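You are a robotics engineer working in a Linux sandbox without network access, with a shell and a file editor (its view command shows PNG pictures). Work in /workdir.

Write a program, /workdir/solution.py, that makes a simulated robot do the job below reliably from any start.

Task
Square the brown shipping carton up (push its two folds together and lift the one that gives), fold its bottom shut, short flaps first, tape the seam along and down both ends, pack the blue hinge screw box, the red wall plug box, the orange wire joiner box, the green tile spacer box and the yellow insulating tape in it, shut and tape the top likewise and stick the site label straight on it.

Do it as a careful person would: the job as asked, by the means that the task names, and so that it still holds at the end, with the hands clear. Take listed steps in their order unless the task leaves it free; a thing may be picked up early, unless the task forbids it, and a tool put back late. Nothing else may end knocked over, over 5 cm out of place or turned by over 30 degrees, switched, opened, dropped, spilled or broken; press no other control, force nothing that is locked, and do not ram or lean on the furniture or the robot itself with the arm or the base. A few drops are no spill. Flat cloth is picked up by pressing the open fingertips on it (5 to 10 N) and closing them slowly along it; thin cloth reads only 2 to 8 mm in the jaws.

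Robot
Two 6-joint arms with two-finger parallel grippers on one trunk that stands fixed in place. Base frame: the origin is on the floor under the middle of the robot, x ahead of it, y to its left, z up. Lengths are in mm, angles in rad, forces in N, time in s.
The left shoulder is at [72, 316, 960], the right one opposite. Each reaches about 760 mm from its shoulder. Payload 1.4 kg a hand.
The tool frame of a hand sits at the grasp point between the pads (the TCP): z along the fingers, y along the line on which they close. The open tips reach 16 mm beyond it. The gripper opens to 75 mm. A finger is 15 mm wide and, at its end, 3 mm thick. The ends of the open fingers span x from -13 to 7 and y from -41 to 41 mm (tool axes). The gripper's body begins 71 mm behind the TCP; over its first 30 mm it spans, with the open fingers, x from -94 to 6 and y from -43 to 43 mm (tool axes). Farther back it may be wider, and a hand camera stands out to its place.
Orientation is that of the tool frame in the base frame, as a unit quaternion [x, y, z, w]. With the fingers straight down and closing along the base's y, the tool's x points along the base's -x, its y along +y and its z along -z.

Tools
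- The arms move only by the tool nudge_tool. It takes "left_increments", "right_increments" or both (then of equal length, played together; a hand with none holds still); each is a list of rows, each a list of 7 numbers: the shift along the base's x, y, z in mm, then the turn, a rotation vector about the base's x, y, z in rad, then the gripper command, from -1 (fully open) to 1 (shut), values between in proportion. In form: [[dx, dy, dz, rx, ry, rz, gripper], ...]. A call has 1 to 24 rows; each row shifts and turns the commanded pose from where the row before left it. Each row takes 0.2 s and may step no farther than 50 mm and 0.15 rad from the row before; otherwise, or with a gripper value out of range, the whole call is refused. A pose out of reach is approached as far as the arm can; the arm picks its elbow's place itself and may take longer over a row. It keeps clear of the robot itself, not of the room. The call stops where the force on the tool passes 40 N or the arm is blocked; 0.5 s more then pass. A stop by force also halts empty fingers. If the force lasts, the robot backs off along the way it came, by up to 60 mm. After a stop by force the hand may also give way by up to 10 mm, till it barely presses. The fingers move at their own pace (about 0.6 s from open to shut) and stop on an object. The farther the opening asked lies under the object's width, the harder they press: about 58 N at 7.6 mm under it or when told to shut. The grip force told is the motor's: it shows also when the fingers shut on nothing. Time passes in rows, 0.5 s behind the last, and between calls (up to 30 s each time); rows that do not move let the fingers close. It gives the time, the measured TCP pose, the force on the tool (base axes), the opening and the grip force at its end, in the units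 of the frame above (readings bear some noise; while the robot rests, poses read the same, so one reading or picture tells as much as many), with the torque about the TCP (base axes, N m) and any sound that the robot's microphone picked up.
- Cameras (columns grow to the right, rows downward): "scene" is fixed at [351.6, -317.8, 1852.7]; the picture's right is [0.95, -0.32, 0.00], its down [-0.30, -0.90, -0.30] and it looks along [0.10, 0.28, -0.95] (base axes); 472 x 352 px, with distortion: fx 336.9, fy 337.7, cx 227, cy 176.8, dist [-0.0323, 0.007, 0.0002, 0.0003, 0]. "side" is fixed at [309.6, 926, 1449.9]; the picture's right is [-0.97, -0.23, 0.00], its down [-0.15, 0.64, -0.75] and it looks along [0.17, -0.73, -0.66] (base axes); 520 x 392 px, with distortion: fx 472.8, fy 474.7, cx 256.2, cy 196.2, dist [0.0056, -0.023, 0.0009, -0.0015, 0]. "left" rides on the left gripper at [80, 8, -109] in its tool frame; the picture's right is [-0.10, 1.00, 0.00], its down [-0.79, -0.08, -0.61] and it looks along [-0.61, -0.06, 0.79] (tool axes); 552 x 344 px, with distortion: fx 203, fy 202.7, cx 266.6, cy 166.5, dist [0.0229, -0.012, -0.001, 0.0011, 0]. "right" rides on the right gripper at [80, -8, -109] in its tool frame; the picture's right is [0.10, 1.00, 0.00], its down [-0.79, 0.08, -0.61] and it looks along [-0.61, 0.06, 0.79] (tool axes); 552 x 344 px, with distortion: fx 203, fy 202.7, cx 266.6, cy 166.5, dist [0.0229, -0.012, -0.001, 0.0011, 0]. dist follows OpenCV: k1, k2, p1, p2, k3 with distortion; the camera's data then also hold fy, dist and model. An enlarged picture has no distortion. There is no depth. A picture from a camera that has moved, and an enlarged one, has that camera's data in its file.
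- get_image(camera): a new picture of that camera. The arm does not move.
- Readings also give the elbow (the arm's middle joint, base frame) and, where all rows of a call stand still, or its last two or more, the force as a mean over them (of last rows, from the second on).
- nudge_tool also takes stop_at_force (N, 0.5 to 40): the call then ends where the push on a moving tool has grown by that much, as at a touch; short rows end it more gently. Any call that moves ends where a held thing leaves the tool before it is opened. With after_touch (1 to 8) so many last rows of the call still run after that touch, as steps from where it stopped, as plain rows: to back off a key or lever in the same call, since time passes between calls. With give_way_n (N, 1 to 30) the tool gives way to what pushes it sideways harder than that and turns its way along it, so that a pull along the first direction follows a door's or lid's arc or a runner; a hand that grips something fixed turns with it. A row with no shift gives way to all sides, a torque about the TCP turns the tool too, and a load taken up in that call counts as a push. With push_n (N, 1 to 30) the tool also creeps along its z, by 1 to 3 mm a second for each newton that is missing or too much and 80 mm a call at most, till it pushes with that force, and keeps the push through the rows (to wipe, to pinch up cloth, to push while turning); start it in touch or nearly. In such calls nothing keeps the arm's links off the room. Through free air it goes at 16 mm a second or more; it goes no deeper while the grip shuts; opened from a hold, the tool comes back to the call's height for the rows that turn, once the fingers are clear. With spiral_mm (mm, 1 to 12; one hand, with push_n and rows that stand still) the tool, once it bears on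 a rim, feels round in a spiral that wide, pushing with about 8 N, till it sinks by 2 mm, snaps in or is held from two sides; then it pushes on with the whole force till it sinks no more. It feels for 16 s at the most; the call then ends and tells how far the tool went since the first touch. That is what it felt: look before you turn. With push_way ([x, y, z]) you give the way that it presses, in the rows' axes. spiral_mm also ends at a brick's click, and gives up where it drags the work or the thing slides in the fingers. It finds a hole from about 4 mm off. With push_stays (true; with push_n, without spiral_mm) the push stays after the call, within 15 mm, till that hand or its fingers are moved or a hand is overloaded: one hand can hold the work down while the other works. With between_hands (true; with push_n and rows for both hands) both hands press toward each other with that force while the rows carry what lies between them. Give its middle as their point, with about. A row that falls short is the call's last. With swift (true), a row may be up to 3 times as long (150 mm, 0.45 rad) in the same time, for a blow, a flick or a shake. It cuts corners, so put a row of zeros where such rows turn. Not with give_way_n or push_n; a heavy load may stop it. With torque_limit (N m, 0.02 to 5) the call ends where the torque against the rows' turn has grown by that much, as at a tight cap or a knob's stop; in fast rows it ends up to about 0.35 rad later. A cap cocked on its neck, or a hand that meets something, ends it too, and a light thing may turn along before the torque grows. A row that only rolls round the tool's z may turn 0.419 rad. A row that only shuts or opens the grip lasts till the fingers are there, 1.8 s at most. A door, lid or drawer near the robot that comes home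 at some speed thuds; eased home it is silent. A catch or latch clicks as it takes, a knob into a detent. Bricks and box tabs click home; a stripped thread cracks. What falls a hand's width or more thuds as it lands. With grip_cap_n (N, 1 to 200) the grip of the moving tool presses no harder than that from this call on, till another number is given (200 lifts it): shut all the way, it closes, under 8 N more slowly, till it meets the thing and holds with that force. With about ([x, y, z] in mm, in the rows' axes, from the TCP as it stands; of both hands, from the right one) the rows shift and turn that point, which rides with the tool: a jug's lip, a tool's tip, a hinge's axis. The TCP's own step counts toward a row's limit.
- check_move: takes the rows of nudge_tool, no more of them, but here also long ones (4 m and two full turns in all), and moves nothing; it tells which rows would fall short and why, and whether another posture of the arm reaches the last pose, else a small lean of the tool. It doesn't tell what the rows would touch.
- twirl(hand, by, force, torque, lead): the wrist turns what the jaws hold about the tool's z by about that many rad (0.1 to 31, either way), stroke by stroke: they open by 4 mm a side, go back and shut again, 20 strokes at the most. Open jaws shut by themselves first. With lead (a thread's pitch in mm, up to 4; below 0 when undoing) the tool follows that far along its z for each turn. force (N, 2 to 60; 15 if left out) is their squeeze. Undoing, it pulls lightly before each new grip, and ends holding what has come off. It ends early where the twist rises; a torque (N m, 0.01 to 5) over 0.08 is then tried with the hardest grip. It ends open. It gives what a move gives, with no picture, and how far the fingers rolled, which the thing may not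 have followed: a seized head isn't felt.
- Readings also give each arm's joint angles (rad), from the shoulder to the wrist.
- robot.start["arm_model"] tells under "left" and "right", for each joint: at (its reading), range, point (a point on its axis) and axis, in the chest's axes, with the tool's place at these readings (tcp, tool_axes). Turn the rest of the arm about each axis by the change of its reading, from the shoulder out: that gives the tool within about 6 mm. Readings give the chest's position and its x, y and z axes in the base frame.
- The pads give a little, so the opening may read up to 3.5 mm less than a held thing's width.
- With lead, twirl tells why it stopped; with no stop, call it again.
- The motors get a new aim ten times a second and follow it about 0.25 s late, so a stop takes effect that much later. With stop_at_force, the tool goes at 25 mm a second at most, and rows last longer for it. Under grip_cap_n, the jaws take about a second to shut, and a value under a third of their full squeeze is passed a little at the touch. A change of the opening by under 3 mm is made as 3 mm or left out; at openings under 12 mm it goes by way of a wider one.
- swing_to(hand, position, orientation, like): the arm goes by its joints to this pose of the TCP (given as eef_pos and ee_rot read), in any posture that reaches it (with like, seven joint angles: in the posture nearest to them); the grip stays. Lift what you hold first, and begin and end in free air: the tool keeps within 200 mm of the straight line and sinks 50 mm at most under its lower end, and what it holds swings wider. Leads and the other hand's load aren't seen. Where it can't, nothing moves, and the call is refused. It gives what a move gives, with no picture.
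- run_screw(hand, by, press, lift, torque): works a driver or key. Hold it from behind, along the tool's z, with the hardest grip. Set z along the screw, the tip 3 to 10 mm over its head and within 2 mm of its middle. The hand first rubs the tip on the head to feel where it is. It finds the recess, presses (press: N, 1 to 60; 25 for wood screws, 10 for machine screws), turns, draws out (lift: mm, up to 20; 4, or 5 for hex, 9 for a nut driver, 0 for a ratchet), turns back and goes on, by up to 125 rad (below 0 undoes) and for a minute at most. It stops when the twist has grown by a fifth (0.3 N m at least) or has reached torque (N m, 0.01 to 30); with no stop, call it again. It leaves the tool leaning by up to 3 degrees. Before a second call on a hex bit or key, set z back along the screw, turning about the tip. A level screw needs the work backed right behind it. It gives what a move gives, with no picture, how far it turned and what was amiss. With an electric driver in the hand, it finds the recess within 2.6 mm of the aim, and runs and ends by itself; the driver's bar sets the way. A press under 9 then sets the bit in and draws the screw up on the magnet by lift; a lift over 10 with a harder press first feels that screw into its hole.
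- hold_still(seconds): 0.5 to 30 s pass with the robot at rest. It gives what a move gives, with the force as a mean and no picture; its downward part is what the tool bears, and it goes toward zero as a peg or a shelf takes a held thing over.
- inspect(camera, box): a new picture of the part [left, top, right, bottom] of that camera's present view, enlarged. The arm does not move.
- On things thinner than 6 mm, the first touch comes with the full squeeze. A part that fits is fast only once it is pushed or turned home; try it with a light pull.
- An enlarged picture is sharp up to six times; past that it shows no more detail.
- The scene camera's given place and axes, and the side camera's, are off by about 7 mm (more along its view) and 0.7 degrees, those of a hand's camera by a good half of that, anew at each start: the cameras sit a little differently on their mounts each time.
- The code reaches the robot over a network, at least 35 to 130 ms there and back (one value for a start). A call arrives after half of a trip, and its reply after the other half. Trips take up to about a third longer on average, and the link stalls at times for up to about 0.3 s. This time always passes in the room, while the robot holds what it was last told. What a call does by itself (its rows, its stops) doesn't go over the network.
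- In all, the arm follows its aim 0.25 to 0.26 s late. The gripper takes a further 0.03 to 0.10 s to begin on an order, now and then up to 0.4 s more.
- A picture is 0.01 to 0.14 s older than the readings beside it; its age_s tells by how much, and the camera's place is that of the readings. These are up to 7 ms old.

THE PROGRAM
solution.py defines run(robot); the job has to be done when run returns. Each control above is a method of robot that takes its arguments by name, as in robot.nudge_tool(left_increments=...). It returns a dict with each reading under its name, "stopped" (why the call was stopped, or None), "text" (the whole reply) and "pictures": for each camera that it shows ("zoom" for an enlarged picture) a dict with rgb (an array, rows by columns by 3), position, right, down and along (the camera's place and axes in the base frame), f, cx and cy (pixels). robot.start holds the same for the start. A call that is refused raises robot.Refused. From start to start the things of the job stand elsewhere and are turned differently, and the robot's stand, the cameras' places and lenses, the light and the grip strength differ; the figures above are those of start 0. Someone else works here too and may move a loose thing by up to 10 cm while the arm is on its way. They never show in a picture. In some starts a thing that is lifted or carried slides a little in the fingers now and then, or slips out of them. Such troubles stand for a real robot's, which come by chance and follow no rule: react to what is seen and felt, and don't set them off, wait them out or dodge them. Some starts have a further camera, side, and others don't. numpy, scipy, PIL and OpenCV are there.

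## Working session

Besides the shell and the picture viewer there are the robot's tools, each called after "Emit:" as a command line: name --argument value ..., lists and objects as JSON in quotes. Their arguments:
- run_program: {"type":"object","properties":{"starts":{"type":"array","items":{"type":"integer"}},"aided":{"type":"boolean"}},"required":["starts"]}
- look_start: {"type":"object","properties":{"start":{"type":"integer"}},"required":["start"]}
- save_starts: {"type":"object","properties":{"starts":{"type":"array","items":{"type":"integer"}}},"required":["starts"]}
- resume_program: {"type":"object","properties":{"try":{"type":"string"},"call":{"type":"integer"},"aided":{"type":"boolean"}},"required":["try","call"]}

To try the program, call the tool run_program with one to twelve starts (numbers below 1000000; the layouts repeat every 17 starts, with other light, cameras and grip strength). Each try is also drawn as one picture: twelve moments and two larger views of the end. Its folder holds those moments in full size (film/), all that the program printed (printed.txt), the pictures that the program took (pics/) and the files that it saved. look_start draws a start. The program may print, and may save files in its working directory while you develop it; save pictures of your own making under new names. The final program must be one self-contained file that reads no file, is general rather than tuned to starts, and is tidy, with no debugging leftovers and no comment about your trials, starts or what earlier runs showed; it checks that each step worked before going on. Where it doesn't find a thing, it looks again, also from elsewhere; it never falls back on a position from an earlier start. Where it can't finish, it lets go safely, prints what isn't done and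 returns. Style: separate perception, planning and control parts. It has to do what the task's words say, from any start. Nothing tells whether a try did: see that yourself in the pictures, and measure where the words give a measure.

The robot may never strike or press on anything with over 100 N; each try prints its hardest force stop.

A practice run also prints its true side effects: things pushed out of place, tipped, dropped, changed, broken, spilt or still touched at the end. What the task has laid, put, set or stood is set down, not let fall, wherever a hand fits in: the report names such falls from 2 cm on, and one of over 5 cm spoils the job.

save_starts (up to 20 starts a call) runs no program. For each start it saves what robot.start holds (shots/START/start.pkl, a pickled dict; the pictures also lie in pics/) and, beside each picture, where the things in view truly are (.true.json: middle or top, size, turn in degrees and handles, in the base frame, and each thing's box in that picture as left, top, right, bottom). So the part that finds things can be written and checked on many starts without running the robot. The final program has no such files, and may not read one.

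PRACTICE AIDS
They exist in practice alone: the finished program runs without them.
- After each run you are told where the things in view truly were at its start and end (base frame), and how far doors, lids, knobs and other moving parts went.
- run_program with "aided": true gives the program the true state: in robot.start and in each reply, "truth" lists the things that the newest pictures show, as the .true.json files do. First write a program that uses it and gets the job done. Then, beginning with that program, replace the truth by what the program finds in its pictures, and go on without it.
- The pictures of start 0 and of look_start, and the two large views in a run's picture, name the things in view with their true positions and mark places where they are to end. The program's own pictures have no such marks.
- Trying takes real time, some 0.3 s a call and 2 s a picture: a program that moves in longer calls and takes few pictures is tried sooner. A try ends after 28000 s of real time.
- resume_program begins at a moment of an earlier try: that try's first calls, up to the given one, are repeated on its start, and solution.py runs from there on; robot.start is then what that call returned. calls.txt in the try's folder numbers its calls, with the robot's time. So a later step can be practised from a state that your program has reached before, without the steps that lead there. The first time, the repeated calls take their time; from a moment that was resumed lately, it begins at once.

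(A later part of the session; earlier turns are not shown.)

Emit:
resume_program --try "117_start172" --call 485 --aided true

```text
start 172: the program ran to its end; ended at 652 s after 1 calls; force stops 0; side effects: none; picture: runs/121_start172/film.png
truly, at the start (base frame, mm): brown shipping carton middle [465.0, 7.0, 742.0], turned -100.0 degrees; blue hinge screw box middle [430.0, 344.0, 759.0], turned 139.0 degrees; brown shipping carton inside top [421.0, 15.0, 828.0], turned -100.0 degrees; red wall plug box middle [298.0, 207.0, 760.0], turned 111.0 degrees; orange wire joiner box middle [410.0, 226.0, 758.0], turned 11.0 degrees; green tile spacer box middle [541.0, 203.0, 757.0], turned -175.0 degrees; yellow insulating tape middle [597.0, 291.0, 749.0], turned 1.0 degrees; site label middle [363.0, -529.0, 815.0], turned -84.0 degrees; brown shipping carton back bottom flap middle [343.0, -143.0, 752.0], turned to 0.0 degrees (shut 90.0, open 0.0); brown shipping carton right bottom flap middle [340.0, -179.0, 745.0], turned to -0.0 degrees (shut 90.0, open 0.0); brown shipping carton front bottom flap middle [373.0, 24.0, 742.0], turned to 0.0 degrees (shut 90.0, open 0.0); brown shipping carton left bottom flap middle [383.0, 58.0, 749.0], turned to 0.0 degrees (shut 90.0, open 0.0); brown shipping carton back wall middle [435.0, -160.0, 752.0], turned to 178.0 degrees (shut 90.0, open 0.0); brown shipping carton right wall middle [429.0, -195.0, 745.0], turned to 2.0 degrees (shut 90.0, open 0.0); brown shipping carton left wall middle [471.0, 42.0, 749.0], turned to 2.0 degrees (shut 90.0, open 0.0); brown shipping carton back top flap middle [527.0, -176.0, 752.0], turned to 0.0 degrees (shut 90.0, open 0.0)
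truly, at the end (base frame, mm): brown shipping carton middle [526.0, -5.0, 792.0], turned -90.0 degrees; blue hinge screw box middle [485.0, -76.0, 766.0], turned 89.0 degrees; brown shipping carton inside top [439.0, -5.0, 748.0], turned -90.0 degrees; red wall plug box middle [296.0, 210.0, 760.0], turned 109.0 degrees; orange wire joiner box middle [410.0, 228.0, 758.0], turned 9.0 degrees; green tile spacer box middle [544.0, 220.0, 757.0], turned 177.0 degrees; yellow insulating tape middle [597.0, 291.0, 749.0], turned 1.0 degrees; site label middle [363.0, -529.0, 815.0], turned -84.0 degrees; brown shipping carton left wall middle [439.0, 115.0, 792.0], turned to 88.5 degrees (shut 90.0, open 0.0); brown shipping carton left top flap middle [439.0, 115.0, 882.0], turned to 0.0 degrees (shut 90.0, open 0.0); brown shipping carton left bottom flap middle [440.0, 72.0, 746.0], turned to 89.9 degrees (shut 90.0, open 0.0); brown shipping carton back wall middle [352.0, -9.0, 792.0], turned to 91.5 degrees (shut 90.0, open 0.0); brown shipping carton back top flap middle [353.0, -9.0, 886.0], turned to 1.0 degrees (shut 90.0, open 0.0); brown shipping carton back bottom flap middle [395.0, -9.0, 742.0], turned to 90.2 degrees (shut 90.0, open 0.0); label feeder middle [389.0, -526.0, 777.0], turned -84.0 degrees; brown shipping carton front bottom flap middle [483.0, -5.0, 742.0], turned to 90.2 degrees (shut 90.0, open 0.0)
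truly, parts that move: brown shipping carton back bottom flap turns from 90 (shut) to 0 (open) degrees: 0 at the start, -12.4 to 90.3 on the way, 90.2 at the end; brown shipping carton right bottom flap turns from 90 (shut) to 0 (open) degrees: -0 at the start, -0.2 to 118.5 on the way, 89.9 at the end; brown shipping carton front bottom flap turns from 90 (shut) to 0 (open) degrees: 0 at the start, -0.1 to 90.3 on the way, 90.2 at the end; brown shipping carton left bottom flap turns from 90 (shut) to 0 (open) degrees: 0 at the start, 0 to 122.2 on the way, 89.9 at the end; brown shipping carton back wall turns from 90 (shut) to 0 (open) degrees: 178 at the start, 45 to 178 on the way, 91.5 at the end; brown shipping carton right wall turns from 90 (shut) to 0 (open) degrees: 2 at the start, 2 to 135 on the way, 88.5 at the end; brown shipping carton left wall turns from 90 (shut) to 0 (open) degrees: 2 at the start, 2 to 90.3 on the way, 88.5 at the end; brown shipping carton back top flap turns from 90 (shut) to 0 (open) degrees: 0 at the start, -1.8 to 1.7 on the way, 1 at the end
{'stopped': 'stopped in row 5 (left hand): the held thing left the tool; the commanded pose is now the measured one', 'left_eef_pos': [290.0, 235.1, 826.0], 'left_grip_width': 40.1, 'left_grip_force': 0.1, 'left_wrist_force': [0.1, 0.9, 0.3]}
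['stopped in row 5 (left hand): the held thing left the tool; the commanded pose is now the measured one']
[('blue hinge s', [485.0, -76.0, 766.0], 89.0, 0), ('red wall plu', [296.0, 210.0, 760.0], 109.0, 0), ('orange wire ', [410.0, 228.0, 758.0], 9.0, 0), ('green tile s', [544.0, 220.0, 757.0], 177.0, 0), ('yellow insul', [597.0, 291.0, 749.0], 1.0, 0), ('site label', [363.0, -529.0, 815.0], -84.0, 0), ('label feeder', [389.0, -526.0, 777.0], -84.0, 0)]
```

Emit:
resume_program --try "117_start165" --call 579 --aided true

```text
start 165: the program ran to its end; ended at 792 s after 1 calls; force stops 0; side effects: none; picture: runs/122_start165/film.png
truly, at the start (base frame, mm): brown shipping carton middle [377.0, 121.0, 742.0], turned -75.0 degrees; blue hinge screw box middle [359.0, 471.0, 759.0], turned 131.0 degrees; brown shipping carton inside top [334.0, 110.0, 828.0], turned -75.0 degrees; red wall plug box middle [513.0, 355.0, 760.0], turned -79.0 degrees; orange wire joiner box middle [508.0, 530.0, 758.0], turned 128.0 degrees; green tile spacer box middle [638.0, 460.0, 757.0], turned -112.0 degrees; yellow insulating tape middle [354.0, 373.0, 749.0], turned 176.0 degrees; site label middle [490.0, -396.0, 815.0], turned -81.0 degrees; label feeder middle [515.0, -392.0, 777.0], turned -81.0 degrees; brown shipping carton left wall middle [368.0, 155.0, 749.0], turned to 2.0 degrees (shut 90.0, open 0.0); brown shipping carton left top flap middle [455.0, 177.0, 749.0], turned to 0.0 degrees (shut 90.0, open 0.0); brown shipping carton left bottom flap middle [281.0, 132.0, 749.0], turned to 0.0 degrees (shut 90.0, open 0.0); brown shipping carton right bottom flap middle [342.0, -100.0, 745.0], turned to -0.0 degrees (shut 90.0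, open 0.0); brown shipping carton front top flap middle [468.0, 144.0, 742.0], turned to 0.0 degrees (shut 90.0, open 0.0); brown shipping carton front bottom flap middle [286.0, 97.0, 742.0], turned to 0.0 degrees (shut 90.0, open 0.0); brown shipping carton back bottom flap middle [329.0, -67.0, 752.0], turned to 0.0 degrees (shut 90.0, open 0.0)
truly, at the end (base frame, mm): brown shipping carton middle [520.0, -8.0, 792.0], turned -90.0 degrees; blue hinge screw box middle [481.0, -73.0, 766.0], turned 89.0 degrees; brown shipping carton inside top [433.0, -8.0, 748.0], turned -90.0 degrees; red wall plug box middle [402.0, -76.0, 767.0], turned -90.0 degrees; orange wire joiner box middle [483.0, 22.0, 765.0], turned -92.0 degrees; green tile spacer box middle [512.0, 217.0, 757.0], turned 133.0 degrees; yellow insulating tape middle [354.0, 373.0, 749.0], turned 176.0 degrees; site label middle [490.0, -396.0, 815.0], turned -81.0 degrees; brown shipping carton left top flap middle [433.0, 112.0, 882.0], turned to -0.0 degrees (shut 90.0, open 0.0); brown shipping carton front top flap middle [519.0, -8.0, 886.0], turned to 1.0 degrees (shut 90.0, open 0.0); brown shipping carton left wall middle [433.0, 112.0, 792.0], turned to 88.4 degrees (shut 90.0, open 0.0); brown shipping carton back top flap middle [347.0, -12.0, 886.0], turned to 1.0 degrees (shut 90.0, open 0.0); brown shipping carton left bottom flap middle [434.0, 69.0, 746.0], turned to 89.8 degrees (shut 90.0, open 0.0); brown shipping carton front bottom flap middle [477.0, -8.0, 742.0], turned to 90.1 degrees (shut 90.0, open 0.0); brown shipping carton back wall middle [346.0, -12.0, 792.0], turned to 91.6 degrees (shut 90.0, open 0.0); brown shipping carton right top flap middle [433.0, -132.0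, 882.0], turned to -0.7 degrees (shut 90.0, open 0.0)
truly, parts that move: brown shipping carton left wall turns from 90 (shut) to 0 (open) degrees: 2 at the start, 2 to 90.1 on the way, 88.4 at the end; brown shipping carton left top flap turns from 90 (shut) to 0 (open) degrees: 0 at the start, 0 to 0 on the way, -0 at the end; brown shipping carton left bottom flap turns from 90 (shut) to 0 (open) degrees: 0 at the start, -0.4 to 121.1 on the way, 89.8 at the end; brown shipping carton right bottom flap turns from 90 (shut) to 0 (open) degrees: -0 at the start, -0 to 120.9 on the way, 89.8 at the end; brown shipping carton front top flap turns from 90 (shut) to 0 (open) degrees: 0 at the start, -8.5 to 2.5 on the way, 1 at the end; brown shipping carton front bottom flap turns from 90 (shut) to 0 (open) degrees: 0 at the start, 0 to 90.3 on the way, 90.1 at the end; brown shipping carton back bottom flap turns from 90 (shut) to 0 (open) degrees: 0 at the start, -13.6 to 90.3 on the way, 90.1 at the end; brown shipping carton right wall turns from 90 (shut) to 0 (open) degrees: 2 at the start, 2 to 135 on the way, 88.4 at the end
{'stopped': 'stopped in row 12 (left hand): the held thing left the tool; the commanded pose is now the measured one', 'left_eef_pos': [508.9, 155.7, 1017.6], 'left_grip_width': 23.0, 'left_grip_force': 0.1, 'left_wrist_force': [-3.2, 2.1, -2.0]}
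['heard: thud', 'stopped in row 12 (left hand): the held thing left the tool; the commanded pose is now the measured one']
[('blue hinge s', [481.0, -73.0, 766.0], 89.0, 0), ('red wall plu', [402.0, -76.0, 767.0], -90.0, 0), ('orange wire ', [483.0, 22.0, 765.0], -92.0, 5), ('green tile s', [512.0, 217.0, 757.0], 133.0, 0), ('yellow insul', [354.0, 373.0, 749.0], 176.0, 0), ('site label', [490.0, -396.0, 815.0], -81.0, 0)]
```

```bash
cd /workdir && cp bak/solution_117.py solution.py
```

```text
(no output)
```

```bash
cd /workdir && cmp solution.py runs/117_start161/solution.py && echo identical; grep -n "^import\|^from" solution.py; grep -nEi "\btruth\b|pickle|\bopen\(|imread|imwrite|np\.load|debug|todo|\bstart [0-9]|earlier (run|try)|practice" solution.py; grep -n "print(" solution.py; grep -E "^# [A-Z]+" solution.py | tr '\n' '|'; head -14 solution.py
```

```text
identical
6:import collections
7:import contextlib
8:import copy
9:import functools
10:import itertools
11:import math
12:import re
14:import cv2
15:import numpy as np
16:from scipy.optimize import least_squares, minimize
17:from scipy.spatial.distance import cdist
18:from scipy.spatial.transform import Rotation
2858:            print('While letting go: %s.' % trouble)
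2867:            print('Gave up at %s: %s.' % (step.name, trouble))
2868:            print('Not done: %s.' % '; '.join(dict.fromkeys(step.name for step in STEPS[index:])))
# MODELS: geometry|# MODELS: the robot (each arm has six joints: yaw, three pitches, wrist swing, roll)|# What the robot keeps its arms out of, by its own reckoning and with its own margin: its beam, its pillar and its arms' feet.|# MODELS: the things of the job|# A thing's frame has x along its length and y across its width. These are its axes when it has tumbled.|# The tape gun's frame sits in the middle of its handle: x toward the roller, z along the roll's axis.|# The label's frame has x along it, away from the free end that overhangs the feeder.|# PERCEPTION: pictures|# PERCEPTION: things on the table, by their coloured outlines|# PERCEPTION: the carton, by its edges|# PERCEPTION: calibration of the cameras and the joints against each other|# One picture by a hand at joints q: marks on the table, and their directions from the camera.|# PERCEPTION: taking pictures|# PLANNING: clearance and free routes|# PLANNING: hand poses for the work on the carton (K is the carton's frame)|# PLANNING: the tape gun and the label|# The gun's slope, raised on its toe, and the hand's pitch. While the gun is steep the hand hardly turns, lest it drag the toe along.|# For each side that the gun may lie on: the rolls at which to let go of it, its slope then, and the rest that it settles in.|# PLANNING: packing|# The boxes lie two by two on the floor; the roll lies on either pair. Each spot is x, y and the height of what is under it.|# CONTROL: moving the arms|# What a hand carries: the thing's pose, balls round it and its centre of mass, all in the tool frame, and its weight.|# CONTROL: what all steps share|# Each hand's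 side of the table, and the places on it that the hand looks at when it seeks a thing.|# CONTROL: finding the things|# CONTROL: squaring the carton up and turning it|# CONTROL: folding the flaps|# CONTROL: taping|# CONTROL: packing|# CONTROL: the label|# CONTROL: the job|"""Makes up a shipping carton, packs it, tapes it shut and labels it, with two arms.

The file has four parts: models (geometry, robot, things), perception, planning and control.
Lengths are in mm and forces in N. Joint angles are in rad, all other angles in degrees.
"""
import collections
import contextlib
import copy
import functools
import itertools
import math
import re

import cv2
```

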